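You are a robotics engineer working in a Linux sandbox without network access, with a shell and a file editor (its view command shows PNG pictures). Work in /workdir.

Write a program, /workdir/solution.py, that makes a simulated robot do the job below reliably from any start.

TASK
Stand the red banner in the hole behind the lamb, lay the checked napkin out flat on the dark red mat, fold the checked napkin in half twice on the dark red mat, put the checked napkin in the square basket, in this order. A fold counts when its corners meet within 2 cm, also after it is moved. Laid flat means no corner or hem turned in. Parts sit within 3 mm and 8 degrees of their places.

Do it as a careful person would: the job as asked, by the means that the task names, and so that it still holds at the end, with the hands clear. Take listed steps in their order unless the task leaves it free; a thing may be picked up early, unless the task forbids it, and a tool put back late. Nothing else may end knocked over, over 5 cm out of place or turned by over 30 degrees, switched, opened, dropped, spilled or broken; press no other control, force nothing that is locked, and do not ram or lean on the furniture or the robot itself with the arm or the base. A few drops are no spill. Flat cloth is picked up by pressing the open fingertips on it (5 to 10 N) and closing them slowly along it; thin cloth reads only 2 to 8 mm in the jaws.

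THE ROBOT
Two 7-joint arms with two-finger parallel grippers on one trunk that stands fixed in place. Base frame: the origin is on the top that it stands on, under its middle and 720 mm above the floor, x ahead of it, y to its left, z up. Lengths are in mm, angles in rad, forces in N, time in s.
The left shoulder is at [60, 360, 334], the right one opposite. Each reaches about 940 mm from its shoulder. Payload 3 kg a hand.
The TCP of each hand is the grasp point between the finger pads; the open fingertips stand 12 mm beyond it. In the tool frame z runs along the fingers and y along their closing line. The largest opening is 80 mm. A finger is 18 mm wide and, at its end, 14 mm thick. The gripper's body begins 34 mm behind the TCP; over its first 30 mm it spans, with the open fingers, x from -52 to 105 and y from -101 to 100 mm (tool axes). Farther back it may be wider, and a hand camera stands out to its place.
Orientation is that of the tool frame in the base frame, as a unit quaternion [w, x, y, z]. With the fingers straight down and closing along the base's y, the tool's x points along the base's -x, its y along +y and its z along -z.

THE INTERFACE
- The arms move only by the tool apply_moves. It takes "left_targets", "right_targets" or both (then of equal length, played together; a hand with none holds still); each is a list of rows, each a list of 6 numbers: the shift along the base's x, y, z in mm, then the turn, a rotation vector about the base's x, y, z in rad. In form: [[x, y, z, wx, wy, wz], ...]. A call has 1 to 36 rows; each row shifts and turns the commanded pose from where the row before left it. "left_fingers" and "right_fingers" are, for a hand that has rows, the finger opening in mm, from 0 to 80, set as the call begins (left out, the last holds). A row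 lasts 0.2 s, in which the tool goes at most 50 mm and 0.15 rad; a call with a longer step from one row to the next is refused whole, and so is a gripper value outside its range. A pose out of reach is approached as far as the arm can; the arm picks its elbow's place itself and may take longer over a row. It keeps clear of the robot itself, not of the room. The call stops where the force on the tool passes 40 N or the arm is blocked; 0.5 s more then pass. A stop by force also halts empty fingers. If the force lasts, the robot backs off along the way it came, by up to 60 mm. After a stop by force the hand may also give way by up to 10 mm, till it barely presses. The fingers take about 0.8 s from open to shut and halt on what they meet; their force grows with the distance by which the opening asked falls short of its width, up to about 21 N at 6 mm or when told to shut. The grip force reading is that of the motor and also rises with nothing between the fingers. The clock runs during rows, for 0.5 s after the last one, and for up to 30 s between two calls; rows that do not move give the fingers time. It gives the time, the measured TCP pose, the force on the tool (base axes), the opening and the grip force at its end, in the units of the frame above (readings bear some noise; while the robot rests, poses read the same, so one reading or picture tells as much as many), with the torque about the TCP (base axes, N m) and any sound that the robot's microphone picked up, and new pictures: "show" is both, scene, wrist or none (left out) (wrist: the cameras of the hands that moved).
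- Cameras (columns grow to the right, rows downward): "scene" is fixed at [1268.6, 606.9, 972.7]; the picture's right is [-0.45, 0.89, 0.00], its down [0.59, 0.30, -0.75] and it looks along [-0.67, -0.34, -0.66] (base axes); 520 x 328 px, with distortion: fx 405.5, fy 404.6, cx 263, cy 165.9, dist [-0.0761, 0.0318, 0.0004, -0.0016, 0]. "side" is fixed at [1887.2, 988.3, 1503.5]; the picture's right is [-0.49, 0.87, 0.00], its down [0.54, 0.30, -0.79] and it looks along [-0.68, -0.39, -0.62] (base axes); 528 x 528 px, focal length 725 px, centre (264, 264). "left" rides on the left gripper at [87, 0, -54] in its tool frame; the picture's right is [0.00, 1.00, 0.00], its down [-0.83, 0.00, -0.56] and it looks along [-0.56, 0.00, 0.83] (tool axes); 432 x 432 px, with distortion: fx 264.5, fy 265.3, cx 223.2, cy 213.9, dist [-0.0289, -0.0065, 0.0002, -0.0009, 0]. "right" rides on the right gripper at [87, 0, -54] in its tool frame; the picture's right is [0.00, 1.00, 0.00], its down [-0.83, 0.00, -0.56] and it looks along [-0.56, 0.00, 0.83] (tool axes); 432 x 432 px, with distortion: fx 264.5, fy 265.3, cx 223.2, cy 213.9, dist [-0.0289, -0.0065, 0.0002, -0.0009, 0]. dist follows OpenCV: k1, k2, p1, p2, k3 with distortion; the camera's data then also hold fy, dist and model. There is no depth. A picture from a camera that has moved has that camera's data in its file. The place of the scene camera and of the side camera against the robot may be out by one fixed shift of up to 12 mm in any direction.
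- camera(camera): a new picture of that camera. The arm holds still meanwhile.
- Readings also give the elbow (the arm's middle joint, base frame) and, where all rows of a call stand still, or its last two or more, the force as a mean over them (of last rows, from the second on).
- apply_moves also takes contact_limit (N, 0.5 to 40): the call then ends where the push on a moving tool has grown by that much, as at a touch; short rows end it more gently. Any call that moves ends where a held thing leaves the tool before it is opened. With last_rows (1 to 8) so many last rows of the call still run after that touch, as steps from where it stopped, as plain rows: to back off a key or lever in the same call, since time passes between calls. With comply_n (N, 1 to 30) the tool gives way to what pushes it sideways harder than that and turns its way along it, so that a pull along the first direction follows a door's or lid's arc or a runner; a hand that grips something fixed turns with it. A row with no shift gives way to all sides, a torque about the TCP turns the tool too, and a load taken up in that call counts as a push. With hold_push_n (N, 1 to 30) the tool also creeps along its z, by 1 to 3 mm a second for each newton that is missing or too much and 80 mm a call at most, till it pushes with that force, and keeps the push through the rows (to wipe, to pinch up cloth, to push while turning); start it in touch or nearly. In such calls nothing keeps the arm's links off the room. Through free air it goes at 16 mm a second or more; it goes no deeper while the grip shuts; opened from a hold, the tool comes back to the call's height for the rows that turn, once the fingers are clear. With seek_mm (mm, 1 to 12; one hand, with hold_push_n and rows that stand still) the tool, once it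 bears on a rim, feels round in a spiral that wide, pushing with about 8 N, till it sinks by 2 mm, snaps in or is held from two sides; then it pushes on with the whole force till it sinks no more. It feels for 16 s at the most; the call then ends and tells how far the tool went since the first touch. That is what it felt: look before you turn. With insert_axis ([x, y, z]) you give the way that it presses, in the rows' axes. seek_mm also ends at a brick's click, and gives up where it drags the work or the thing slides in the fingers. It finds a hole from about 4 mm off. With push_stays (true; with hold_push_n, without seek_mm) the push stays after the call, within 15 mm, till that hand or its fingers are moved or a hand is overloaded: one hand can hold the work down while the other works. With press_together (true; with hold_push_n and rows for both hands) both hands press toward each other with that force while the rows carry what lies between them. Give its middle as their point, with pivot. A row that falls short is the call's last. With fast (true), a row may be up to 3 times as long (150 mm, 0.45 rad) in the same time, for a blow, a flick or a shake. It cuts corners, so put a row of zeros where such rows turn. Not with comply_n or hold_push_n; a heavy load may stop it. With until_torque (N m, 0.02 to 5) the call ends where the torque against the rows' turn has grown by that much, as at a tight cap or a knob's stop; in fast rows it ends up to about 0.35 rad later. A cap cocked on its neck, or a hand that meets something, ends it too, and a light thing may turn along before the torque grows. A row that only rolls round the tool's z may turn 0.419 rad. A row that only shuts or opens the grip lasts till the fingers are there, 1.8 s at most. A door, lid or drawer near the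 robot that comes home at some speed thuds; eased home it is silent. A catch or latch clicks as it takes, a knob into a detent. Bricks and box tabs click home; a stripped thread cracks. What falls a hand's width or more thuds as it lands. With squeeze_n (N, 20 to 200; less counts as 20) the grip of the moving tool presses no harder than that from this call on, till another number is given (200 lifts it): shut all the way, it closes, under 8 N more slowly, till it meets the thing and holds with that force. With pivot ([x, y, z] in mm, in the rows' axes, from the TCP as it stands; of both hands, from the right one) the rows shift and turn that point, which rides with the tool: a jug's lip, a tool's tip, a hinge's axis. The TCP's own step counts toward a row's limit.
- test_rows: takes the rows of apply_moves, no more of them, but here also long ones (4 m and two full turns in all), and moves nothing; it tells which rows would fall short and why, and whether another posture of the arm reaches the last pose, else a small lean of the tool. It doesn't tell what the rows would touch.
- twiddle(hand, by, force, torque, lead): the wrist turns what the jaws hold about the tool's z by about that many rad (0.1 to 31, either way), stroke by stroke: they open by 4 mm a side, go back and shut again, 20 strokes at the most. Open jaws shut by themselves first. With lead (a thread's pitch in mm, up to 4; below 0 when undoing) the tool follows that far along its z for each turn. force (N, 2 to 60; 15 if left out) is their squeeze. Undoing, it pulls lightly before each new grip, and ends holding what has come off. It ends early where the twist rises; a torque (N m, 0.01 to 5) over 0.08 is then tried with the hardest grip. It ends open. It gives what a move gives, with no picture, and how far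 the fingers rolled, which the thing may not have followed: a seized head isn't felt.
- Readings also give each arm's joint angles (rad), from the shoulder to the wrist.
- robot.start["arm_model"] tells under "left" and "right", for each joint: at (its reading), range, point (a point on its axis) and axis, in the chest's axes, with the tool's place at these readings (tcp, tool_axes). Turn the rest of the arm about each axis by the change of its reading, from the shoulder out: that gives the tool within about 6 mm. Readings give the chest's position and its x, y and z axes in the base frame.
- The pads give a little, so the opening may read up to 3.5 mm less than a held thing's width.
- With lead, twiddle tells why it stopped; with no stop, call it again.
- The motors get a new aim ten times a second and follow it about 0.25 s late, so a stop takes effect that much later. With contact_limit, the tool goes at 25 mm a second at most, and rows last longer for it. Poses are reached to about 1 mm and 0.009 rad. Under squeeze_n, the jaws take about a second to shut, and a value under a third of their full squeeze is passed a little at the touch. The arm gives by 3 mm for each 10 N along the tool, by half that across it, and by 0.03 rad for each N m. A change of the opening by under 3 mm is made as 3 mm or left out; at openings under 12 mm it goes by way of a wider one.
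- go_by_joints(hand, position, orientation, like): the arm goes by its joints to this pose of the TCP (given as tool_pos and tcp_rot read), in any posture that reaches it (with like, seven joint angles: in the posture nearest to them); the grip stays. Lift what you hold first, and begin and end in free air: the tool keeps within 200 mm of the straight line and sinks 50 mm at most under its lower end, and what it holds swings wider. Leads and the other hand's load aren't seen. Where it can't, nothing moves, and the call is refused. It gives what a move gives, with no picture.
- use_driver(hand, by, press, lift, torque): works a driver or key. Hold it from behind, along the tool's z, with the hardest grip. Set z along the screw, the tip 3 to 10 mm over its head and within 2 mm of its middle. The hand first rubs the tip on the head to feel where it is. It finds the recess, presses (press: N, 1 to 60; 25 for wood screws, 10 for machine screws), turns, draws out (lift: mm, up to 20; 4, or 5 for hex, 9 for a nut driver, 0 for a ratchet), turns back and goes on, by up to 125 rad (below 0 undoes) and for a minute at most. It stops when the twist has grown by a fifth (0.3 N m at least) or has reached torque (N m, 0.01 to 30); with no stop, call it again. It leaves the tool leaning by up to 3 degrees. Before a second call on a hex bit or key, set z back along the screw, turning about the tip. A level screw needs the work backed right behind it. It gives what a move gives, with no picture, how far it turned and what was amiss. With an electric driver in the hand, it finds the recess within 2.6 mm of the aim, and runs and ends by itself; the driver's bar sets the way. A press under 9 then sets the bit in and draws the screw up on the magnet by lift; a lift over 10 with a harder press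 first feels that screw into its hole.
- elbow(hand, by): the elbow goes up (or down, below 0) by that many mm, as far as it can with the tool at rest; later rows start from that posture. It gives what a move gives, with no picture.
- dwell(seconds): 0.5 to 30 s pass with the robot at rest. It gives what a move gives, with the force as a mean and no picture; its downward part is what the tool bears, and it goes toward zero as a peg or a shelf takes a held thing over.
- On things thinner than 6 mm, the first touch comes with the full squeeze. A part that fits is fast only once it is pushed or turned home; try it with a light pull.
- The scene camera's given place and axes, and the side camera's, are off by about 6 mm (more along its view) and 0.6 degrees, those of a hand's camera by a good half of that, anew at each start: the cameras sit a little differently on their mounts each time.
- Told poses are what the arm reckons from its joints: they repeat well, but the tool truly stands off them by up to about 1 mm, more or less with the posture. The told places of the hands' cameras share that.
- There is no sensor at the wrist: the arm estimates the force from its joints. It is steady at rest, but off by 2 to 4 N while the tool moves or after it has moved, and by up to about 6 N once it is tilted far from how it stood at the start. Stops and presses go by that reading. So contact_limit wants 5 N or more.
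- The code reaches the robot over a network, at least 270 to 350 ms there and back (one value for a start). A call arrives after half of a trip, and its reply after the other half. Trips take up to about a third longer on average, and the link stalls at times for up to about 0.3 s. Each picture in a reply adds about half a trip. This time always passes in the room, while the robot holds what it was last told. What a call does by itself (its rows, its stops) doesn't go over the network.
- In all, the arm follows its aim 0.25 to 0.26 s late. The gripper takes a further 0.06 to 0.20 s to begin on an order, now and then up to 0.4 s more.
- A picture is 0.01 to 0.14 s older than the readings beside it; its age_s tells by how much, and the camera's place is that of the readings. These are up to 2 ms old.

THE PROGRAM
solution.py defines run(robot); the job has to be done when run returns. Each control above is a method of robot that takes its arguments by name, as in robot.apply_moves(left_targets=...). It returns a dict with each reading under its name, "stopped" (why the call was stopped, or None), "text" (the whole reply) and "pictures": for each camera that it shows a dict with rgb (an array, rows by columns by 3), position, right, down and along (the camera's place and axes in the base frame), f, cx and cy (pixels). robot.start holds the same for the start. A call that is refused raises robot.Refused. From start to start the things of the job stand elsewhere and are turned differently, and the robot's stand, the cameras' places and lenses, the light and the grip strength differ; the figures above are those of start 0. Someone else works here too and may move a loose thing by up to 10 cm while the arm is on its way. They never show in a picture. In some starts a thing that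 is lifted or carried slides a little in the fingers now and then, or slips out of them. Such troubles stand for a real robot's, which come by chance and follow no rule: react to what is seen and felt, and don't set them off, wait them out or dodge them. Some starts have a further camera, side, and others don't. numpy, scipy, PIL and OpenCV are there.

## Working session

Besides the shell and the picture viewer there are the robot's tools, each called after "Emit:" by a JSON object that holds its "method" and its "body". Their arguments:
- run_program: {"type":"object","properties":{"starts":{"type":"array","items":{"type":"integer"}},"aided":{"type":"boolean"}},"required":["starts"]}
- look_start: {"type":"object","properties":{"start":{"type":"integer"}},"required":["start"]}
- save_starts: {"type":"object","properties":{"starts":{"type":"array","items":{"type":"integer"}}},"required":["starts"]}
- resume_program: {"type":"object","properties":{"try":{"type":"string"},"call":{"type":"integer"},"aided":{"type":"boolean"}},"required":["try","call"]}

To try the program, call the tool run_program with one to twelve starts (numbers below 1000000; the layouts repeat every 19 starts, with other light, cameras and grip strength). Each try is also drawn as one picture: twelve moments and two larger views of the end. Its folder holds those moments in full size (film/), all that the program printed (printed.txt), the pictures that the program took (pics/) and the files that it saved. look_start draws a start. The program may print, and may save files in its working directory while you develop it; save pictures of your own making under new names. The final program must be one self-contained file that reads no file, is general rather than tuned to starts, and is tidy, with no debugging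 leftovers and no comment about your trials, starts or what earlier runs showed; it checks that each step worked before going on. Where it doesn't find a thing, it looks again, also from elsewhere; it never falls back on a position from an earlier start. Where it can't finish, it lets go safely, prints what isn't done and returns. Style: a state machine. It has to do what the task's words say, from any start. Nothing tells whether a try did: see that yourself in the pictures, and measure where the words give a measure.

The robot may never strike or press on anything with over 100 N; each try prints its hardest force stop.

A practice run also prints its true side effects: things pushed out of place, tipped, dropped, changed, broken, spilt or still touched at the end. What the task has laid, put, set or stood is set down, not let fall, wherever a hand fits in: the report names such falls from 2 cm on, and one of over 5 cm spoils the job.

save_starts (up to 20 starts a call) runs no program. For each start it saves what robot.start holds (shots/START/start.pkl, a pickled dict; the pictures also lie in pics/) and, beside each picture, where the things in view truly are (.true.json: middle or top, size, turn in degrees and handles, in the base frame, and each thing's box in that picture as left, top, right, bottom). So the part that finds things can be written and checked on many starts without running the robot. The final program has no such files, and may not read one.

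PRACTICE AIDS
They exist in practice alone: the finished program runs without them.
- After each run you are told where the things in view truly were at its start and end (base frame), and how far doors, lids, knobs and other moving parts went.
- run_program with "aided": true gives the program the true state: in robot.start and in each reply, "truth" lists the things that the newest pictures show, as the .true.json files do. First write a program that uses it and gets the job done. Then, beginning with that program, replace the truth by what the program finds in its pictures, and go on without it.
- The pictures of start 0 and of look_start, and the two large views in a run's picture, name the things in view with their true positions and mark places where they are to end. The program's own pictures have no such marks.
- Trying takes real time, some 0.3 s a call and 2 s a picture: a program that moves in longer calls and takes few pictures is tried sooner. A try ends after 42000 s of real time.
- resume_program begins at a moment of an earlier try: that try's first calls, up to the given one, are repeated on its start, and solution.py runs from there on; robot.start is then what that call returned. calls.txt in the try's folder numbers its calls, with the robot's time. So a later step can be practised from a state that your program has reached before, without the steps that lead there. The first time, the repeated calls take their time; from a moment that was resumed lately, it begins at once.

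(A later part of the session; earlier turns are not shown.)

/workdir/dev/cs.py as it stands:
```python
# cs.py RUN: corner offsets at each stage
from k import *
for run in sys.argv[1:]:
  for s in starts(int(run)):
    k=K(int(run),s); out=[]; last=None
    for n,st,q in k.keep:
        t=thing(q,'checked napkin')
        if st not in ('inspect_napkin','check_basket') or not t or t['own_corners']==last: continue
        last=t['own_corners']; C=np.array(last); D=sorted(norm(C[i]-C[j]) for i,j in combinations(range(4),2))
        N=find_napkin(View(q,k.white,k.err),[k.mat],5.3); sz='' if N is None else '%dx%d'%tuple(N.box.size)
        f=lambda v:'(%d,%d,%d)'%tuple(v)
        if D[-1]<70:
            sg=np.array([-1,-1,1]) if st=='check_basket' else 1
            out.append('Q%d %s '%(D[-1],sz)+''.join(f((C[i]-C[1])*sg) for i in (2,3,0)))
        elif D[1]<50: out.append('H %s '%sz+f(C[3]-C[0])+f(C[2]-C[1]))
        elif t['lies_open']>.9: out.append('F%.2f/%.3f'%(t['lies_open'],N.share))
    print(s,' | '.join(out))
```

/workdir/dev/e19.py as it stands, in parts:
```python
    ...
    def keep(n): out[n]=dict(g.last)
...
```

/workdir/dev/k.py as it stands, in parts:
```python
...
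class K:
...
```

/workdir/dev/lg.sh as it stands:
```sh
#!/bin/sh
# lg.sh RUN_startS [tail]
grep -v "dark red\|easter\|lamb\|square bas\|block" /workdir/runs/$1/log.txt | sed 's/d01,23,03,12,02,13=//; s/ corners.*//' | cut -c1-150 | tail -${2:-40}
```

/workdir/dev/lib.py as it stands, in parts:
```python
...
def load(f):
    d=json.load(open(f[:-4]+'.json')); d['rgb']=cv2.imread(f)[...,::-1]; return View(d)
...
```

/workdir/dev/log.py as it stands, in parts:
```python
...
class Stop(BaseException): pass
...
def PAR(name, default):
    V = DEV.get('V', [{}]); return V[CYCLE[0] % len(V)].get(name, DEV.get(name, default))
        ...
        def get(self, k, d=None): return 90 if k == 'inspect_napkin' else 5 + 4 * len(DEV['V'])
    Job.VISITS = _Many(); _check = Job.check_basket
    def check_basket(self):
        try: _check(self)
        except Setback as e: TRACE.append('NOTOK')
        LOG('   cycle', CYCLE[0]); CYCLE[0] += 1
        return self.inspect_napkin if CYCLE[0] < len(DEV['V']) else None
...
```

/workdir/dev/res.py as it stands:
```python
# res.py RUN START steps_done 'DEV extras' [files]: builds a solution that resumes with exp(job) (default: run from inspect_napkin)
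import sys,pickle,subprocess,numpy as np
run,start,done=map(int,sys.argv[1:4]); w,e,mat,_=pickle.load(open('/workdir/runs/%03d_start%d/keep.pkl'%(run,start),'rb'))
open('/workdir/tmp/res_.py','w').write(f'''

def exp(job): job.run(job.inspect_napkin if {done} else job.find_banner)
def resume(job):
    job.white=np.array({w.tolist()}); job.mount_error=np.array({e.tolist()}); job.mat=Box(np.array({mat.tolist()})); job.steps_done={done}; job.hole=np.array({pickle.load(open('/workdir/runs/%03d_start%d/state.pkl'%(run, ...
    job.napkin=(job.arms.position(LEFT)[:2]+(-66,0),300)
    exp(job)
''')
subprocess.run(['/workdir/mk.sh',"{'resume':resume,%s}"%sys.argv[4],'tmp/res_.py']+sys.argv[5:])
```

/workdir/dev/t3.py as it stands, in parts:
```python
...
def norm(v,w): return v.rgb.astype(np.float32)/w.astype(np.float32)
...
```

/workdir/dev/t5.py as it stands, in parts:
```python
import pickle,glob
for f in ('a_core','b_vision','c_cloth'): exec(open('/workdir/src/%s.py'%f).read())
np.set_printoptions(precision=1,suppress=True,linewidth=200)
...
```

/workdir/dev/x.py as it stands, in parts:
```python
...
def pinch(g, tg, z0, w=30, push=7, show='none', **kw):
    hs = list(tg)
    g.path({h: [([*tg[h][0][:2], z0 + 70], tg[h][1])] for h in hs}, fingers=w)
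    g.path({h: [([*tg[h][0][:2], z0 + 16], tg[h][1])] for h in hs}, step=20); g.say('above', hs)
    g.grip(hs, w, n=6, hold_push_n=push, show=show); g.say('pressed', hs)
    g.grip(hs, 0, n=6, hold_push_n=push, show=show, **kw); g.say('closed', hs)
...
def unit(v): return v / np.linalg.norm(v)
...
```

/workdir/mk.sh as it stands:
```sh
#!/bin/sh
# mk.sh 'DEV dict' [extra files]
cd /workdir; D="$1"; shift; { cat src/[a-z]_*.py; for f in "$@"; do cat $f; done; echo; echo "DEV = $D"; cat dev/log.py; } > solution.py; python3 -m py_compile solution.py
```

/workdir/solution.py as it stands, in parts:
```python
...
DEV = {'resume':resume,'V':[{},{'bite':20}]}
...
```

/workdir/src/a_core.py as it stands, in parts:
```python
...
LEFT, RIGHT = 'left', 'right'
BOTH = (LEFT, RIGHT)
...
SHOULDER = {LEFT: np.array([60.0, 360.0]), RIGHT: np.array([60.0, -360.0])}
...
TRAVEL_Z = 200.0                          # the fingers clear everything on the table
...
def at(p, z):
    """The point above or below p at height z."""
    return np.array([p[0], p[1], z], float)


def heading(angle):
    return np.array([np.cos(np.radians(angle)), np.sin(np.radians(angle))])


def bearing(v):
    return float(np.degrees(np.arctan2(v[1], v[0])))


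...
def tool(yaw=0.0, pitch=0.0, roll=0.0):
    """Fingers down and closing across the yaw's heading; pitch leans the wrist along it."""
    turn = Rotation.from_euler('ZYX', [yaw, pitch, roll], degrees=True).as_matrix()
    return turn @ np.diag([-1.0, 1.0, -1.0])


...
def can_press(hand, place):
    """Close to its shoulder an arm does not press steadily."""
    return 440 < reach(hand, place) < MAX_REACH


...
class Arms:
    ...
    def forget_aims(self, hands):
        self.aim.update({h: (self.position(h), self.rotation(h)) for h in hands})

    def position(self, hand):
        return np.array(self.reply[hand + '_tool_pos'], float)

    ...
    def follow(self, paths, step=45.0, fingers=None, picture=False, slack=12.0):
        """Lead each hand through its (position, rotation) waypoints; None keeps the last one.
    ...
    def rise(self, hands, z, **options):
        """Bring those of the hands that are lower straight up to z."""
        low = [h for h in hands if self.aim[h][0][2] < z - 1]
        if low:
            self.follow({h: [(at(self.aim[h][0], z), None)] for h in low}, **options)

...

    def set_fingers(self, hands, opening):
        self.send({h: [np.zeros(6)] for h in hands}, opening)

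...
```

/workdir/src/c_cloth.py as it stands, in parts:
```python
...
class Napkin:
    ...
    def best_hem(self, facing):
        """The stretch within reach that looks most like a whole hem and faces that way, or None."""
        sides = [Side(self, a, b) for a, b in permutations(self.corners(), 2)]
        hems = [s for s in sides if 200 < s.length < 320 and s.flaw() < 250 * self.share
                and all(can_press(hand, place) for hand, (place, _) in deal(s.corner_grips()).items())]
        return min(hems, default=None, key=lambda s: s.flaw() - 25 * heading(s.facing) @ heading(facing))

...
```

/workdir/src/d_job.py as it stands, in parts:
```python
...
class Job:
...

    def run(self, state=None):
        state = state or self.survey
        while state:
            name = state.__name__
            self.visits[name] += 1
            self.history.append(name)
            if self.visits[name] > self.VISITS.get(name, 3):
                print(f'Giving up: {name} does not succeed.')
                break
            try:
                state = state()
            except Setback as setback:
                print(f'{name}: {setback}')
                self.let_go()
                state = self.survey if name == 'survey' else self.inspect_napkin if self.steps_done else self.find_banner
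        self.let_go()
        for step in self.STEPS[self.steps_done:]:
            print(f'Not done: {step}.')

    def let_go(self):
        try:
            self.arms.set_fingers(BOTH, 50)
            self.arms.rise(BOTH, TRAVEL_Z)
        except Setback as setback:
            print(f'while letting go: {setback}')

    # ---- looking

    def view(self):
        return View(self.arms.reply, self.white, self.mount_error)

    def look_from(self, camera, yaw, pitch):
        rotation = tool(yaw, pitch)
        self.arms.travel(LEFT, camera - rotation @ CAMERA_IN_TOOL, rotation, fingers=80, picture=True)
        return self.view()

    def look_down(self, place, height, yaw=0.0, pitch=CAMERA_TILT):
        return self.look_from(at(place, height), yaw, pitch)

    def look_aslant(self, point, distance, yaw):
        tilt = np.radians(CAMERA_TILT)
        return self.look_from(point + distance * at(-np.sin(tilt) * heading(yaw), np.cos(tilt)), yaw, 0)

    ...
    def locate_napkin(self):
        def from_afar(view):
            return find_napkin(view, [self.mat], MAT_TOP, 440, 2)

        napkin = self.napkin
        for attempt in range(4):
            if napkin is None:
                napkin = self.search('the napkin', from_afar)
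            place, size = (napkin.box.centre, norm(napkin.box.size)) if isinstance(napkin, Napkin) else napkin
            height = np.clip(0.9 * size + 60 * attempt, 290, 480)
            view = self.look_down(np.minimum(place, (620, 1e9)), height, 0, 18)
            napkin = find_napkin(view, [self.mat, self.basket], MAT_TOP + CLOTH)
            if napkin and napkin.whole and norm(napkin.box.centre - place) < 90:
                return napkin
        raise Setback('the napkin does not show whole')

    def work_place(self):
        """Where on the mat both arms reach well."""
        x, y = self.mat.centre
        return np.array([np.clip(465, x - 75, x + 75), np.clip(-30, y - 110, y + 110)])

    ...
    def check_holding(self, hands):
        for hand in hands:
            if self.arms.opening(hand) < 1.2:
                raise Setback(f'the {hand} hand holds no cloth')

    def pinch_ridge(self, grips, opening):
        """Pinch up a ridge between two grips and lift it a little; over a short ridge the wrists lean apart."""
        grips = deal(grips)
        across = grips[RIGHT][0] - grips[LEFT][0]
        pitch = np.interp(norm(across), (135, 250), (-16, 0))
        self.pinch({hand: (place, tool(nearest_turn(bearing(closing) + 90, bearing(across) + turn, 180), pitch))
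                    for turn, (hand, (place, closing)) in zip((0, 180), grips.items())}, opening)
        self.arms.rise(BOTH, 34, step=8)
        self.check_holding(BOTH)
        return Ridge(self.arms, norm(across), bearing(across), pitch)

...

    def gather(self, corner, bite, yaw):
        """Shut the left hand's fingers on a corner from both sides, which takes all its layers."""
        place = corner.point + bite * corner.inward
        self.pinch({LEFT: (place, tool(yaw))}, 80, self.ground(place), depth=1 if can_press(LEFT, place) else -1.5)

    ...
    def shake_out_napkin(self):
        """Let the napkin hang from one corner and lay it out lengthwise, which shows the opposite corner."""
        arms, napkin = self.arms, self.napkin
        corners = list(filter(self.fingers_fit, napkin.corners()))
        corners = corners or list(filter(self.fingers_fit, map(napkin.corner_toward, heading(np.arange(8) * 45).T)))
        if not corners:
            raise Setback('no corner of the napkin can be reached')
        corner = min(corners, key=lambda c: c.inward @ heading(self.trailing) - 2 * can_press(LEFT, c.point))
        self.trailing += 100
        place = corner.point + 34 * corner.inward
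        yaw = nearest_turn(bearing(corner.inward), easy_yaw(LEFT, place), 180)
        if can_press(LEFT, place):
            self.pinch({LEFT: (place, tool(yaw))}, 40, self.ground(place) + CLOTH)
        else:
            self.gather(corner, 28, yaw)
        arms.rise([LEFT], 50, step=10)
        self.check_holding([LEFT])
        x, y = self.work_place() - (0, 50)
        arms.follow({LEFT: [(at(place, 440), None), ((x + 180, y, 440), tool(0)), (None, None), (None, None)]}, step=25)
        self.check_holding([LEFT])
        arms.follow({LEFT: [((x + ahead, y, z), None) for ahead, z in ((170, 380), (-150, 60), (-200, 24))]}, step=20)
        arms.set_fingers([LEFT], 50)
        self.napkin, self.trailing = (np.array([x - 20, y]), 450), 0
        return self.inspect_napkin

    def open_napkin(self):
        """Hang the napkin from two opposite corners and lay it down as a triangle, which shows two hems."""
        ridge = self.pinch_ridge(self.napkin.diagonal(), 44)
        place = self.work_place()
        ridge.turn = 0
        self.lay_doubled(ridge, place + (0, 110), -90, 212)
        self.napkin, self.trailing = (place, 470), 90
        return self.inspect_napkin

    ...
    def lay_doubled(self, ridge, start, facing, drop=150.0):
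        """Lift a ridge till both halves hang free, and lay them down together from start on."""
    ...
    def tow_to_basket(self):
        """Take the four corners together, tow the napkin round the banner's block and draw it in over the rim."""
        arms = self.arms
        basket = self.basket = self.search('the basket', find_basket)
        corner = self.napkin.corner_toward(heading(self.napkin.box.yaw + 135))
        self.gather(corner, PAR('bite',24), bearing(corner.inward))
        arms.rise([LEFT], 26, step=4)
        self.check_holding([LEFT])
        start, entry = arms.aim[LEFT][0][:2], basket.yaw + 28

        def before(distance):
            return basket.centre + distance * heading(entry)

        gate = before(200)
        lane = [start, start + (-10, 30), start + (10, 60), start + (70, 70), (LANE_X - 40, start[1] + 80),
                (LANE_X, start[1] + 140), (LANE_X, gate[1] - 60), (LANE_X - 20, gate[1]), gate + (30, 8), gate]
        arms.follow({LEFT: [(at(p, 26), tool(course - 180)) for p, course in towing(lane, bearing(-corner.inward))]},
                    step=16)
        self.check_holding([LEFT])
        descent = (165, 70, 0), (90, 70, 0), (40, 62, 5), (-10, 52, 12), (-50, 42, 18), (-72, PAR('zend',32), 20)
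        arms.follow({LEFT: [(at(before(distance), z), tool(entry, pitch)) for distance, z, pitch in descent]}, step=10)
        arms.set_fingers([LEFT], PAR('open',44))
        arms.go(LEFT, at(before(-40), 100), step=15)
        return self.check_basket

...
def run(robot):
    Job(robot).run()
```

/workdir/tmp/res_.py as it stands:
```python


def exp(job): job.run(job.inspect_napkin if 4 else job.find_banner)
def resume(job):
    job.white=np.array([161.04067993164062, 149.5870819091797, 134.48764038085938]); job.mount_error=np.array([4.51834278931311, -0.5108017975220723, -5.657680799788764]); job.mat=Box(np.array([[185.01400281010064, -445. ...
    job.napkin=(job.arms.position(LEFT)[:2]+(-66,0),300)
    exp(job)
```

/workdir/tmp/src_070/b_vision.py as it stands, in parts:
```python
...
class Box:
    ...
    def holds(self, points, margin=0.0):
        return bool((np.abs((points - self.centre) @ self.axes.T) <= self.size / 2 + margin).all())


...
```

View /workdir/tmp/m.png

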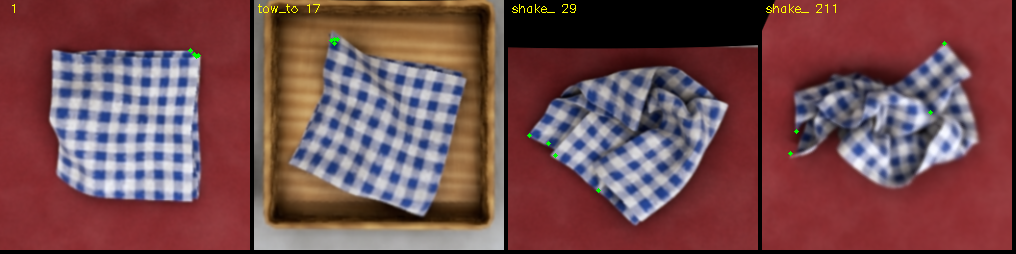

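```bash
cd /workdir; grep "#36 \|#39 " runs/074_start114/log.txt | cut -c1-420; cd dev; cat kin.py | head -30; python3 - <<'E'
from k import *
k=K(74,114)
for n,st,q in k.keep[:8]: print(n,q['left_tool_pos'],q['left_joint angles'],q['left_elbow'])
s=pickle.load(open('/workdir/shots/0/start.pkl','rb')); print(s['arm_model']['left']['range'])
E
```

```text
  #36 t412 l [518.9, -87.3, 439.8] F[1, 2, 0] w2.1  left hand out of reach, approached as far as the arm can: row 31 (row 31: joint 7 at its end (1 is at the shoulder); short by 11.0 mm and 0.105 rad)
  #39 t417 l [519.4, -84.8, 436.2] F[-1, 0, 0] w79.6  left hand out of reach, approached as far as the arm can: row 2 (row 2: joint 7 at its end (1 is at the shoulder); short by 25.0 mm and 0.122 rad)
import pickle,json,glob,numpy as np
from scipy.optimize import least_squares
exec(open('/workdir/dev/b2.py').read())
d=pickle.load(open('/workdir/shots/0/start.pkl','rb')); M=d['arm_model']; chest=np.array(d['chest position'])
def fk(h,q):
    m=M[h]; R=np.eye(3); t=np.zeros(3); pts=[]
    for a,p,ax,qi in zip(m['at'],m['point'],m['axis'],q):
        p=np.array(p); pts.append(R@p+t+chest); r=Rot.from_rotvec(unit(ax)*(qi-a)).as_matrix()
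        t=t+R@(p-r@p); R=R@r
    return R@np.array(m['tcp'])+t+chest, R@np.array(m['tool_axes']).T, np.array(pts)
def ik(h,p,Rr,q0=None,margin=0.05):
    lo,hi=np.array(M[h]['range']).T; lo=lo+margin; hi=hi-margin
    q0=np.clip(M[h]['at'] if q0 is None else q0,lo+1e-3,hi-1e-3)
    def f(q):
        a,b,_=fk(h,q); return np.r_[a-p,300*Rot.from_matrix(b@Rr.T).as_rotvec(),0.05*(q-q0)]
    s=least_squares(f,q0,bounds=(lo,hi),max_nfev=80); return s.x,np.linalg.norm(s.fun[:6])
def truth(s):
    th={}
    for f in glob.glob(f'/workdir/shots/{s}/pics/*.true.json'):
        for t in json.load(open(f))['things']:
            if 'top' not in t: th[t['name']]=t
    return th
if __name__=='__main__':
    np.set_printoptions(precision=2,suppress=True,linewidth=150)
    print(M['left']['range'],M['left']['at']); print(np.array(M['left']['point']))
    for s in range(6,19):
        th=truth(s); l=th.get('plaster lamb',{'centre':[0,0],'yaw':0}); a=np.radians(l['yaw']); hole=np.array(l['centre'][:2])-48*np.array([np.cos(a),np.sin(a)]); b=np.array(th.get('banner block',th.get('easter banner',{'centre':[0,0]}))['centre'][:2])
        print(s,hole.round(),b,'L %.0f %.0f R %.0f %.0f'%tuple(np.linalg.norm(p-[60,y]) for y in (360,-360) for p in (hole,b)), th.get('square basket',{}).get('centre'), th['dark red mat']['centre'])
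    rng=np.random.default_rng(0)
    for r in (300,280,260,240,220):
1 [545.3, -39.5, 211.9] [0.421, 0.525, 0.257, 1.63, 0.07, 1.253, 0.628] [258.9, 248.0, 567.1]
2 [482.3, 329.6, 426.6] [0.028, -0.028, 0.026, 1.822, 0.033, 1.941, 0.059] [133.9, 355.9, 651.9]
15 [402.1, 411.9, 426.7] [-0.119, -0.269, 0.01, 2.086, -0.065, 1.918, -0.119] [56.0, 359.0, 661.0]
16 [425.5, 413.0, 211.6] [-0.117, -0.171, -0.009, 2.56, -0.051, 1.072, -0.101] [86.9, 363.9, 658.9]
17 [438.3, 414.1, 211.5] [-0.115, -0.133, -0.009, 2.519, -0.049, 1.075, -0.101] [100.0, 365.1, 658.0]
28 [511.8, -88.8, 327.3] [0.569, 0.438, 0.187, 1.459, 0.136, 1.484, 0.724] [226.0, 234.8, 585.9]
29 [385.3, -88.8, 212.6] [0.635, 0.276, 0.251, 2.014, 0.202, 1.066, 0.773] [179.0, 247.0, 616.1]
39 [519.4, -84.8, 436.2] [0.017, 1.478, 2.222, 1.354, -1.606, 2.225, -3.644] [369.1, 288.9, 412.9]
[[-2.86234, 2.86234], [-1.72788, 1.72788], [-2.86234, 2.86234], [0.10472, 3.03687], [-2.86234, 2.86234], [-0.57596, 3.12414], [-3.64774, 2.07694]]
```

```bash
cd /workdir; cat > dev/ed.py <<'E'
A,B,C,D=('/workdir/src/'+n for n in ('a_core.py','b_vision.py','c_cloth.py','d_job.py'))
def sub(f,a,b):
    s=open(f).read(); assert s.count(a)==1,(f,a,s.count(a)); open(f,'w').write(s.replace(a,b))
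def span(f,a,z,b):
    s=open(f).read(); i=s.index(a); j=s.index(z,i+1); open(f,'w').write(s[:i]+b+s[j:])
E
cd dev; python3 - <<'E'
from ed import *
sub(D,"((x + 180, y, 440), tool(0))","((x + 180, y, 440), tool(-80))")
sub(A,'''    def set_fingers(self''','''    def untwist(self, hand):
        """Bring an arm that has wound itself up back to the posture that it began in."""
        start, joints = self.robot.start, np.array(self.reply[hand + '_joint angles'])
        if abs(joints[2]) > 1.2 or abs(joints[6] + np.pi / 4) > 2.7:
            with suppress(Setback):
                self.rise([hand], 300)
            with suppress(self.robot.Refused):
                self.reply = self.robot.go_by_joints(
                    hand=hand, position=list(at(SHOULDER[hand] + (420, 0), 300)), orientation=[0, 0, 1, 0],
                    like=list(start[hand + '_joint angles']))
            self.forget_aims([hand])

    def set_fingers(self''')
span(D,"    def run(self, state=None):","    # ---- looking",'''    def run(self, state=None):
        state, setbacks = state or self.survey, 0
        while state:
            name = state.__name__
            self.visits[name] += 1
            self.history.append(name)
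            if self.visits[name] > self.VISITS.get(name, 5) or setbacks > 3:
                print(f'Giving up: {name} does not succeed.')
                break
            try:
                state, setbacks = state(), 0
            except Setback as setback:
                print(f'{name}: {setback}')
                self.let_go()
                setbacks += 1
                state = self.survey if name == 'survey' else self.inspect_napkin if self.steps_done else self.find_banner
        for step in self.STEPS[self.steps_done:]:
            print(f'Not done: {step}.')

    def let_go(self):
        """Set down what the hands hold and take them clear."""
        arms = self.arms
        shut = [h for h in BOTH if arms.opening(h) < 15]
        with suppress(Setback):
            if self.steps_done and shut and all(self.mat.holds(arms.position(h)[:2]) for h in shut):
                arms.follow({h: [(at(arms.position(h), min(arms.position(h)[2], 45)), None)] for h in shut}, step=20)
        for opening, height in ((44, 90), (80, TRAVEL_Z)):
            with suppress(Setback):
                arms.set_fingers(BOTH, opening)
            with suppress(Setback):
                arms.rise(BOTH, height)
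        for hand in BOTH:
            arms.untwist(hand)

''')
E
cd ..; ./mk.sh "{'V':[{},{'bite':18}]}"
```

```text
(no output)
```

Emit:
{"method": "run_program", "body": {"starts": [126,127,128,129], "aided": true}}

```text
start 126: the program ran to its end; ended at 486 s after 167 calls; force stops 1, the hardest at 59 N; side effects: none; picture: runs/075_start126/film.png
truly, at the start (base frame, mm): plaster lamb middle [257.0, 237.0, 40.0], turned 166.0 degrees; easter banner middle [459.0, 201.0, 73.0], turned -88.0 degrees; checked napkin middle [599.0, 322.0, 11.0], its own corners [[504.0, 440.0, 1.0], [507.0, 224.0, 1.0], [690.0, 192.0, 1.0], [683.0, 427.0, 1.0]], 48% lying open; dark red mat top [417.0, -155.0, 4.0], turned -90.0 degrees; square basket top [361.0, 413.0, 5.0], turned -90.0 degrees; square basket middle [361.0, 413.0, 15.0], turned -90.0 degrees; white egg middle [546.0, 742.0, 71.0], turned 0.0 degrees; banner block middle [457.0, 228.0, 12.0], turned -87.0 degrees; dye bowl middle [290.0, 750.0, 80.0], turned 0.0 degrees; white egg middle [494.0, 794.0, 71.0], turned 0.0 degrees; dark red mat middle [417.0, -155.0, 2.0], turned -90.0 degrees
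truly, at the end (base frame, mm): plaster lamb middle [257.0, 238.0, 40.0], turned 166.0 degrees; easter banner middle [325.0, 214.0, 71.0], turned -30.0 degrees; checked napkin middle [460.0, -124.0, 11.0], its own corners [[256.0, -182.0, 12.0], [452.0, -17.0, 6.0], [660.0, -187.0, 5.0], [466.0, 0.0, 25.0]], 51% lying open; dark red mat top [417.0, -155.0, 4.0], turned -90.0 degrees; square basket top [361.0, 413.0, 5.0], turned -90.0 degrees; small t-shirt middle [369.0, -584.0, 52.0], its own corners (two of the hem, then the upper outer ends) [[479.0, -559.0, 55.0], [476.0, -634.0, 49.0], [397.0, -651.0, 51.0], [400.0, -521.0, 52.0]], the middle of its top edge [480.0, -582.0, 51.0], 29% lying open; folded t-shirt middle [376.0, -582.0, 31.0], turned -89.0 degrees; folded t-shirt middle [387.0, -589.0, 10.0], turned -91.0 degrees; dark red mat middle [417.0, -155.0, 2.0], turned -90.0 degrees
spread_napkin: stopped in row 12 (left hand): the force on the tool passed its limit at 59 N (the readings are from after the stop)
inspect_napkin: the napkin does not show whole
inspect_napkin: the napkin does not show whole
inspect_napkin: the napkin does not show whole
inspect_napkin: the napkin does not show whole
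Giving up: inspect_napkin does not succeed.
Not done: lay the napkin out flat on the mat.
Not done: fold the napkin in half.
Not done: fold the napkin in half again.
Not done: put the napkin in the basket.
find plan [0.48] fetc [0.74] spre [0.92] spre [0.98] spre [0.99] shak [0.44] shak [0.32] shak [0.35] shak [0.39] open insp insp insp insp t=486 real 906

start 127: the program ran to its end; ended at 504 s after 160 calls; force stops 0; side effects: none; picture: runs/075_start127/film.png
truly, at the start (base frame, mm): plaster lamb middle [285.0, 226.0, 40.0], turned -171.0 degrees; easter banner middle [445.0, 206.0, 73.0], turned -69.0 degrees; checked napkin middle [599.0, 322.0, 11.0], its own corners [[504.0, 440.0, 1.0], [507.0, 224.0, 1.0], [690.0, 192.0, 1.0], [683.0, 427.0, 1.0]], 48% lying open; dark red mat top [447.0, -157.0, 4.0], turned -90.0 degrees; square basket top [361.0, 413.0, 5.0], turned -90.0 degrees; square basket middle [361.0, 413.0, 15.0], turned -90.0 degrees; banner block middle [435.0, 232.0, 12.0], turned -69.0 degrees; white egg middle [546.0, 742.0, 71.0], turned 0.0 degrees; dark red mat middle [447.0, -157.0, 2.0], turned -90.0 degrees; white egg middle [494.0, 794.0, 71.0], turned 0.0 degrees; dye bowl middle [290.0, 750.0, 80.0], turned 0.0 degrees; boiled egg tray middle [520.0, 820.0, 50.0], turned 90.0 degrees
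truly, at the end (base frame, mm): plaster lamb middle [285.0, 226.0, 40.0], turned -171.0 degrees; easter banner middle [354.0, 223.0, 71.0], turned -21.0 degrees; checked napkin middle [641.0, -134.0, 25.0], its own corners [[652.0, -72.0, 5.0], [616.0, -84.0, 5.0], [663.0, -63.0, 22.0], [619.0, -123.0, 5.0]], 16% lying open; dark red mat top [447.0, -157.0, 4.0], turned -90.0 degrees; square basket top [361.0, 413.0, 5.0], turned -90.0 degrees; small t-shirt middle [369.0, -584.0, 52.0], its own corners (two of the hem, then the upper outer ends) [[479.0, -559.0, 55.0], [476.0, -634.0, 49.0], [397.0, -651.0, 51.0], [400.0, -521.0, 52.0]], the middle of its top edge [480.0, -582.0, 51.0], 29% lying open; folded t-shirt middle [376.0, -582.0, 31.0], turned -89.0 degrees; folded t-shirt middle [387.0, -589.0, 10.0], turned -91.0 degrees; dark red mat middle [447.0, -157.0, 2.0], turned -90.0 degrees; banner block middle [435.0, 232.0, 12.0], turned -69.0 degrees
shake_out_napkin: the left hand fell short of its aim
shake_out_napkin: the left hand fell short of its aim
inspect_napkin: the left hand fell short of its aim
inspect_napkin: the left hand fell short of its aim
inspect_napkin: the left hand fell short of its aim
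Giving up: inspect_napkin does not succeed.
Not done: lay the napkin out flat on the mat.
Not done: fold the napkin in half.
Not done: fold the napkin in half again.
Not done: put the napkin in the basket.
find plan [0.48] fetc [0.71] spre [0.99] fold [0.52/7,11] fold [0.26/21] tow_ [0.23/28] [0.23/28] shak [0.22/25,28] shak [0.17] shak [0.19] shak [0.16/76] [0.16/76] [0.16/76] t=504 real 1115

start 128: the program ran to its end; ended at 618 s after 205 calls; force stops 0; side effects: none; picture: runs/075_start128/film.png
truly, at the start (base frame, mm): plaster lamb middle [251.0, 217.0, 40.0], turned -159.0 degrees; easter banner middle [406.0, 202.0, 73.0], turned -100.0 degrees; checked napkin middle [599.0, 322.0, 11.0], its own corners [[504.0, 440.0, 1.0], [507.0, 224.0, 1.0], [690.0, 192.0, 1.0], [683.0, 427.0, 1.0]], 48% lying open; dark red mat top [420.0, -154.0, 4.0], turned -91.0 degrees; square basket top [361.0, 413.0, 5.0], turned -90.0 degrees; square basket middle [361.0, 413.0, 15.0], turned -90.0 degrees; white egg middle [546.0, 742.0, 71.0], turned 0.0 degrees; dye bowl middle [290.0, 750.0, 80.0], turned 0.0 degrees; white egg middle [494.0, 794.0, 71.0], turned 0.0 degrees; dark red mat middle [420.0, -154.0, 2.0], turned -91.0 degrees; banner block middle [411.0, 229.0, 12.0], turned -100.0 degrees
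truly, at the end (base frame, mm): plaster lamb middle [251.0, 217.0, 40.0], turned -159.0 degrees; easter banner middle [316.0, 219.0, 71.0], turned -34.0 degrees; checked napkin middle [634.0, -94.0, 19.0], its own corners [[693.0, -109.0, 24.0], [598.0, -69.0, 5.0], [646.0, -169.0, 32.0], [621.0, -110.0, 58.0]], 19% lying open; dark red mat top [420.0, -154.0, 4.0], turned -91.0 degrees; square basket top [361.0, 413.0, 5.0], turned -90.0 degrees; small t-shirt middle [369.0, -584.0, 52.0], its own corners (two of the hem, then the upper outer ends) [[479.0, -559.0, 55.0], [476.0, -634.0, 49.0], [397.0, -651.0, 51.0], [400.0, -521.0, 52.0]], the middle of its top edge [480.0, -582.0, 51.0], 29% lying open; folded t-shirt middle [376.0, -582.0, 31.0], turned -89.0 degrees; folded t-shirt middle [387.0, -589.0, 10.0], turned -91.0 degrees; dark red mat middle [420.0, -154.0, 2.0], turned -91.0 degrees; banner block middle [411.0, 229.0, 12.0], turned -100.0 degrees
spread_napkin: the left hand fell short of its aim
spread_napkin: the left hand fell short of its aim
shake_out_napkin: the left hand fell short of its aim
inspect_napkin: the left hand fell short of its aim
inspect_napkin: the left hand fell short of its aim
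inspect_napkin: the left hand fell short of its aim
Giving up: inspect_napkin does not succeed.
Not done: lay the napkin out flat on the mat.
Not done: fold the napkin in half.
Not done: fold the napkin in half again.
Not done: put the napkin in the basket.
find plan [0.48] fetc [0.73] spre [0.98] fold [0.53/8,11] fold [0.26/9] tow_ [0.25/12] [0.25/12] shak [0.28/19,37] shak [0.41] shak [0.45] spre [0.31] spre [0.33] shak [0.35] shak [0.19] [0.19] [0.19] t=617 real 1286

start 129: the program ran to its end; ended at 894 s after 270 calls; force stops 0; side effects: none; picture: runs/075_start129/film.png
truly, at the start (base frame, mm): plaster lamb middle [286.0, 211.0, 40.0], turned -159.0 degrees; easter banner middle [460.0, 209.0, 73.0], turned -105.0 degrees; checked napkin middle [599.0, 322.0, 11.0], its own corners [[504.0, 440.0, 1.0], [507.0, 224.0, 1.0], [690.0, 192.0, 1.0], [683.0, 427.0, 1.0]], 48% lying open; dark red mat top [432.0, -155.0, 4.0], turned -90.0 degrees; square basket top [361.0, 413.0, 5.0], turned -90.0 degrees; square basket middle [361.0, 413.0, 15.0], turned -90.0 degrees; white egg middle [546.0, 742.0, 71.0], turned 0.0 degrees; dye bowl middle [290.0, 750.0, 80.0], turned 0.0 degrees; banner block middle [467.0, 235.0, 12.0], turned -105.0 degrees; white egg middle [494.0, 794.0, 71.0], turned 0.0 degrees; dark red mat middle [432.0, -155.0, 2.0], turned -90.0 degrees; boiled egg tray middle [520.0, 820.0, 50.0], turned 90.0 degrees
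truly, at the end (base frame, mm): plaster lamb middle [286.0, 211.0, 40.0], turned -159.0 degrees; easter banner middle [352.0, 216.0, 71.0], turned -24.0 degrees; checked napkin middle [380.0, -134.0, 15.0], its own corners [[525.0, -138.0, 11.0], [454.0, -74.0, 18.0], [245.0, -77.0, 11.0], [456.0, -130.0, 6.0]], 35% lying open; dark red mat top [432.0, -155.0, 4.0], turned -90.0 degrees; square basket top [361.0, 413.0, 5.0], turned -90.0 degrees; small t-shirt middle [369.0, -584.0, 52.0], its own corners (two of the hem, then the upper outer ends) [[479.0, -559.0, 55.0], [476.0, -634.0, 49.0], [397.0, -651.0, 51.0], [400.0, -521.0, 52.0]], the middle of its top edge [480.0, -582.0, 51.0], 29% lying open; folded t-shirt middle [376.0, -582.0, 31.0], turned -89.0 degrees; folded t-shirt middle [387.0, -589.0, 10.0], turned -91.0 degrees; dark red mat middle [432.0, -155.0, 2.0], turned -90.0 degrees
shake_out_napkin: stopped in row 3 (left hand): the held thing left the tool
spread_napkin: the left hand fell short of its aim
Giving up: shake_out_napkin does not succeed.
Not done: lay the napkin out flat on the mat.
Not done: fold the napkin in half.
Not done: fold the napkin in half again.
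Not done: put the napkin in the basket.
find plan [0.48] fetc [0.74] spre [0.98] fold [0.53/12,16] fold [0.26/16] tow_ [0.25/25] [0.25/25] shak [0.15/12,36] shak [0.17/10,33] shak [0.17/16,42] shak [0.26] shak [0.35] shak [0.31] spre [0.28] shak [0.28] shak [0.31] shak [0.35] shak [0.32] shak [0.38] shak [0.34] shak [0.35] t=893 real 2166
```

```bash
cd /workdir/dev; python3 cs.py 75; python3 iv.py 75 160
```

```text
126 F0.92/0.880 | F0.98/0.938 | F0.99/0.939
127 F0.99/0.951 | H 310x153 (-8,-7,0)(-6,-4,0) | Q21 159x152 (-4,2,-4)(16,-5,-3)(15,6,-4) | Q28 142x137 (4,0,-9)(-20,-11,-17)(-7,-9,-7) | H 107x152 (-65,27,1)(20,-15,0) | H  (-33,-51,0)(47,21,17)
128 F0.98/0.952 | H 309x156 (-10,-5,0)(-7,-2,-2) | Q9 156x157 (-2,-1,-1)(5,-7,-2)(6,1,-3) | Q11 143x150 (8,3,-7)(2,4,-9)(6,6,-8) | H 125x218 (-17,-117,0)(25,26,-7)
129 F0.98/0.950 | H 312x155 (-11,-5,0)(-12,-1,-11) | Q15 162x153 (-10,3,-12)(-3,-4,-13)(3,5,-14) | Q24 139x146 (-1,2,-17)(-4,-3,-24)(-4,-8,-11) | H 83x143 (-52,-35,0)(31,18,0) | H 137x138 (-61,-33,0)(27,19,0) | H 90x135 (-26,-41,3)(39,16,0)
```

View /workdir/tmp/m.png

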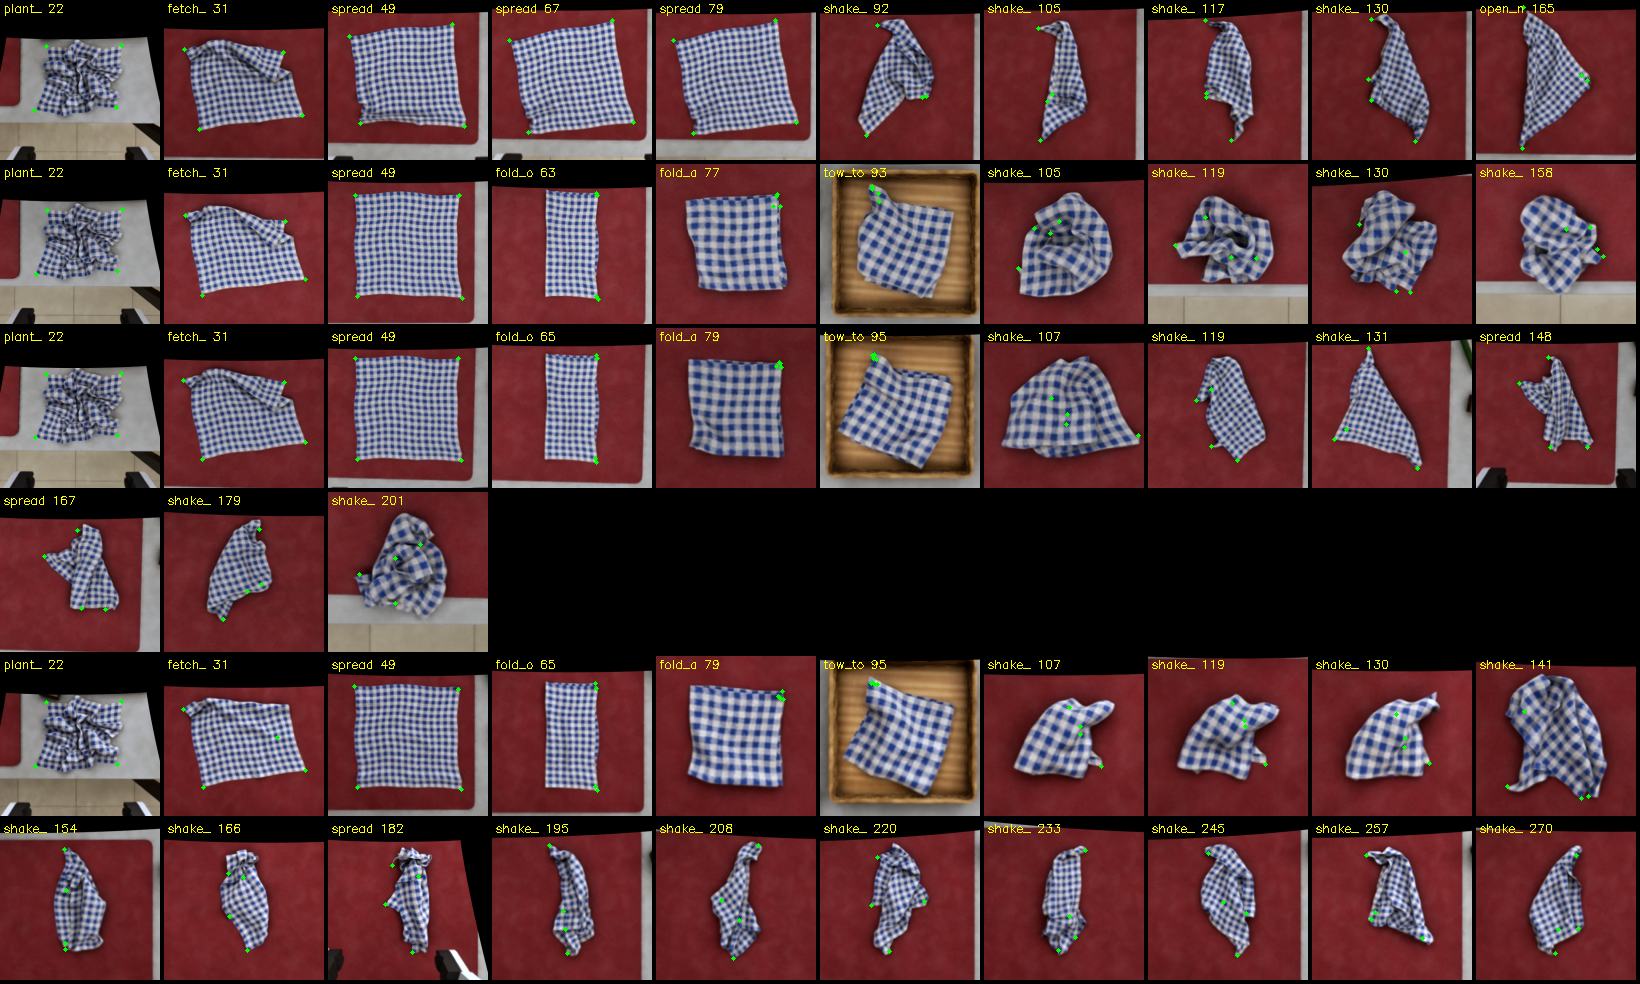

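```bash
cd /workdir; for s in 127 128 129; do grep -B1 "out of reach" runs/075_start$s/log.txt | grep "#" | head -8 | sed 's/F\[[^]]*\] //g; s/\.[0-9]\([],]\)/\1/g; s/^ *//; s/ t[0-9]* / /; s/hand out of reach, approached as far as the arm can//; s/(1 is at the shoulder)//' | cut -c1-230; echo; done; grep "seen" runs/075_start126/log.txt | sed -n 3,5p | cut -c1-110; dev/lg.sh 075_start126 999 | grep -A16 "== spread_napkin after call 31" | sed 's/\.[0-9]\([],]\)/\1/g; s/^ *//; s/ t[0-9]* / /' | tail -12;  grep "force on" runs/075_start126/log.txt | cut -c1-120
```

```text
#100 l [622, -57, 441] w3.1 
#101 l [640, -91, 440] w3.1  left : row 2 (row 2: the arm is stretched; short by 10.0 mm and 0.017 rad)
#111 l [353, -119, 50] w2.2 
#112 l [632, -100, 441] w2.2  left : row 28 (row 28: the arm is stretched; short by 13.0 mm and 0.017 rad)
#119 l [663, -75, 210] w79.9  left : row 8 (row 8: the arm is stretched; short by 6.0 mm and 0.0 rad)
#125 l [622, -34, 50] w4.3 
#126 l [641, -91, 439] w4.3  left : row 21 (row 21: the arm is stretched; short by 9.0 mm and 0.07 rad)
#136 l [337, -112, 50] w2.1 

#102 l [572, 33, 440] w4.3 
#103 l [640, -92, 440] w4.3  left : row 6 (row 6: the arm is stretched; short by 5.0 mm and 0.0 rad)
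#113 l [365, -189, 50] w2.3 
#114 l [635, -96, 439] w2.3  left : row 28 (row 28: the arm is stretched; short by 10.0 mm and 0.017 rad)
#125 l [508, -46, 49] w1.6 
#126 l [641, -93, 439] w1.6  left : row 27 (row 27: the arm is stretched; short by 4.0 mm and 0.035 rad)
#139 l [293, -79, 34] w3.1 | r [504, -149, 33] w2.0 
#140 l [343, -24, 172] w3.1 | r [570, -28, 183] w2.0  left : row 9 (row 9: the arm would meet the other arm; short by 12.0 mm and 0.052 rad)

#102 l [575, 34, 439] w4.4 
#103 l [642, -90, 439] w4.4  left : row 6 (row 6: the arm is stretched; short by 5.0 mm and 0.0 rad)
#125 l [263, -92, 50] w4.4 
#126 l [639, -93, 440] w4.4  left : row 32 (row 32: the arm is stretched; short by 7.0 mm and 0.0 rad)
#136 l [329, -115, 50] w2.0 
#137 l [638, -94, 440] w1.8  left : row 29 (row 29: the arm is stretched; short by 7.0 mm and 0.017 rad)
#147 l [408, -49, 49] w2.9 
#148 l [638, -93, 441] w2.9  left : row 26 (row 26: the arm is stretched; short by 6.0 mm and 0.035 rad)

   seen share 0.880 box [306. 302.] sides [(297, 11, 68), (298, 8, 86), (299, 9, 85), (250, 10, 87)] corners [
   seen share 0.938 box [301. 309.] sides [(300, 4, 95), (299, 9, 82), (301, 7, 83), (270, 11, 86)] corners [[
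   seen share 0.941 box [301. 310.] sides [(299, 4, 95), (299, 8, 81), (301, 7, 84), (271, 11, 87)] corners [[
#36 l [528, 47, 17] F[-2, 2, 7] w46.7 | r [563, -221, 17] F[-2, -1, 6] w46.7 
#37 l [528, 47, 17] F[1, 0, 7] w2.3 | r [563, -220, 17] F[-1, 0, 5] w6.5 
#38 l [528, 48, 33] F[-1, 1, 1] w2.3 | r [562, -221, 34] F[0, -1, 1] w2.3 
#39 l [294, 96, 310] F[0, 0, 1] w2.3 | r [295, -177, 309] F[-1, 2, 0] w2.3 
#40 l [573, 95, 17] F[0, 0, 4] w2.3 | r [573, -175, 19] F[-3, 1, 10] w2.3 
#41 l [577, 95, 17] F[-2, 0, 5] w2.3 | r [577, -175, 18] F[-5, 2, 9] w2.3 
#42 l [585, 96, 17] F[-2, -1, 5] w15.2 | r [585, -176, 18] F[-3, 2, 6] w15.6 
#43 l [592, 96, 17] F[-2, 1, 6] w28.1 | r [592, -176, 17] F[-3, 0, 7] w27.7 
#44 l [600, 96, 17] F[-2, 2, 6] w39.9 | r [600, -176, 17] F[-3, 1, 6] w41.4 
#45 l [607, 96, 17] F[-2, 0, 6] w53.2 | r [607, -176, 18] F[-3, 0, 7] w53.6 
#46 l [615, 96, 17] F[-2, 0, 6] w66.5 | r [615, -176, 17] F[-3, 1, 6] w66.1 
#47 l [615, 96, 199] F[2, 1, 2] w66.1 | r [615, -177, 199] F[-1, 1, -1] w65.7 
  #15 t46 l [302.4, 226.8, 119.1] F[1, 1, 1] w8.0 stopped in row 28 (left hand): the force on the tool changed by as muc
  #72 t218 l [355.0, 18.0, 18.5] F[1, 2, 2] w47.1 | r [618.3, 75.4, 18.1] F[-1, -1, 1] w46.7 stopped in row 12 (left han
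```

```bash
cd /workdir/dev; python3 -c "import mujoco" 2>&1 | tail -1; python3 - <<'E'
from ed import *
sub(A,"return 440 < reach","return 460 < reach")
sub(C,"250 * self.share","140 * self.share")
sub(D,"(135, 250), (-16, 0)","(215, 262), (-16, 0)")
sub(D,"view = self.look_down(np.minimum(place, (620, 1e9)), height, 0, 18)","""out = place - (25 * attempt, 0) - SHOULDER[LEFT]
            view = self.look_down(SHOULDER[LEFT] + min(norm(out), 660) * unit(out), height, 0, 18)""")
span(D,"        x, y = self.work_place() - (0, 50)","    def open_napkin",'''        y = max(-230, self.mat.centre[1] - 170)
        arms.follow({LEFT: [(at(place, 430), None), ((620, max(place[1], y + 280), 430), tool(-60)),
                            ((660, y + 580, 430), None), (None, None)]}, step=25)
        self.check_holding([LEFT])
        path = (660, 540, 380), (620, 300, 110), (570, 150, 45), (520, 0, 45), (523, 8, 24)
        arms.follow({LEFT: [((x, y + ahead, z), None) for x, ahead, z in path]}, step=25)
        arms.set_fingers([LEFT], 50)
        self.napkin, self.trailing = (np.array([560, y + 170]), 450), 80
        return self.inspect_napkin

''')
sub(D,'''        ridge.turn = 0
        self.lay_doubled(ridge, place + (0, 110), -90, 212)
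        self.napkin, self.trailing = (place, 470), 90''','''        ridge.turn = -90
        self.lay_doubled(ridge, place - (70, 20), 0, 212)
        self.napkin, self.trailing = (place + (50, -20), 470), 180''')
sub(D,"def gather(self, corner, bite, yaw):","def gather(self, corner, bite, rotation):")
sub(D,"self.pinch({LEFT: (place, tool(yaw))}, 80,","self.pinch({LEFT: (place, rotation)}, 80,")
sub(D,"self.gather(corner, 28, yaw)","self.gather(corner, 28, tool(yaw))")
sub(D,"PAR('bite',24), bearing(corner.inward))","PAR('bite',24), tool(bearing(corner.inward), PAR('p0',0)))")
sub(D,"tool(course - 180))","tool(course - 180, PAR('p0',0)))")
span(D,"        descent = (165","        return self.check_basket",'''        descent = (165, 70), (90, 70), (40, 62), (-10, 50), (-50, 36), (-70, PAR('zend',20))
        arms.follow({LEFT: [(at(before(distance), z), tool(entry, PAR('p1',5))) for distance, z in descent]}, step=10)
        arms.set_fingers([LEFT], PAR('open',44))
        arms.follow({LEFT: [(at(before(-60), 70), None), (at(before(0), 140), tool(entry, 20))]}, step=15)
''')
sub('log.py',"    def check_basket(self):\n","    def check_basket(self):\n        if DEV.get('side'): self.look_aslant(at(self.basket.centre-70*heading(28),15),150,118)\n")
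E
cd ..; grep "== tow" runs/075_start12[789]/log.txt; python3 dev/res.py 75 129 4 "'V':[{}],'side':1,'pics':['tow_to_basket']"
```

```text
runs/075_start127/log.txt:== tow_to_basket after call 77
runs/075_start128/log.txt:== tow_to_basket after call 79
runs/075_start129/log.txt:== tow_to_basket after call 79
```

Emit:
{"method": "resume_program", "body": {"try": "075_start129", "call": 79, "aided": true}}

```text
start 129: the program ran to its end; ended at 680 s after 124 calls; force stops 0; side effects: none; picture: runs/076_start129/film.png
truly, at the start (base frame, mm): plaster lamb middle [286.0, 211.0, 40.0], turned -159.0 degrees; easter banner middle [460.0, 209.0, 73.0], turned -105.0 degrees; checked napkin middle [599.0, 322.0, 11.0], its own corners [[504.0, 440.0, 1.0], [507.0, 224.0, 1.0], [690.0, 192.0, 1.0], [683.0, 427.0, 1.0]], 48% lying open; dark red mat top [432.0, -155.0, 4.0], turned -90.0 degrees; square basket top [361.0, 413.0, 5.0], turned -90.0 degrees; square basket middle [361.0, 413.0, 15.0], turned -90.0 degrees; white egg middle [546.0, 742.0, 71.0], turned 0.0 degrees; dye bowl middle [290.0, 750.0, 80.0], turned 0.0 degrees; banner block middle [467.0, 235.0, 12.0], turned -105.0 degrees; white egg middle [494.0, 794.0, 71.0], turned 0.0 degrees; dark red mat middle [432.0, -155.0, 2.0], turned -90.0 degrees; boiled egg tray middle [520.0, 820.0, 50.0], turned 90.0 degrees
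truly, at the end (base frame, mm): plaster lamb middle [286.0, 211.0, 40.0], turned -159.0 degrees; easter banner middle [352.0, 216.0, 71.0], turned -24.0 degrees; checked napkin middle [545.0, -148.0, 15.0], its own corners [[564.0, -119.0, 24.0], [580.0, -168.0, 7.0], [595.0, -27.0, 12.0], [551.0, -42.0, 20.0]], 33% lying open; dark red mat top [432.0, -155.0, 4.0], turned -90.0 degrees; square basket top [361.0, 413.0, 5.0], turned -90.0 degrees; small t-shirt middle [369.0, -584.0, 52.0], its own corners (two of the hem, then the upper outer ends) [[479.0, -559.0, 55.0], [476.0, -634.0, 49.0], [397.0, -651.0, 51.0], [400.0, -521.0, 52.0]], the middle of its top edge [480.0, -582.0, 51.0], 29% lying open; folded t-shirt middle [376.0, -582.0, 31.0], turned -89.0 degrees; folded t-shirt middle [387.0, -589.0, 10.0], turned -91.0 degrees; dark red mat middle [432.0, -155.0, 2.0], turned -90.0 degrees
check_basket: the left hand fell short of its aim
shake_out_napkin: the left hand holds no cloth
shake_out_napkin: the left hand fell short of its aim
Giving up: shake_out_napkin does not succeed.
Not done: lay the napkin out flat on the mat.
Not done: fold the napkin in half.
Not done: fold the napkin in half again.
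Not done: put the napkin in the basket.
[0.26/16] tow_ [0.24/21] shak [0.20/10,48] shak [0.42] shak [0.44] shak [0.47] shak [0.41] shak [0.41] shak [0.38] shak [0.23/78] shak [0.33/47,54] t=680 real 1303
```

```bash
cd /workdir; python3 dev/res.py 75 129 4 "'V':[{'p0':25,'bite':20}],'side':1,'pics':['tow_to_basket']"
```

```text
(no output)
```

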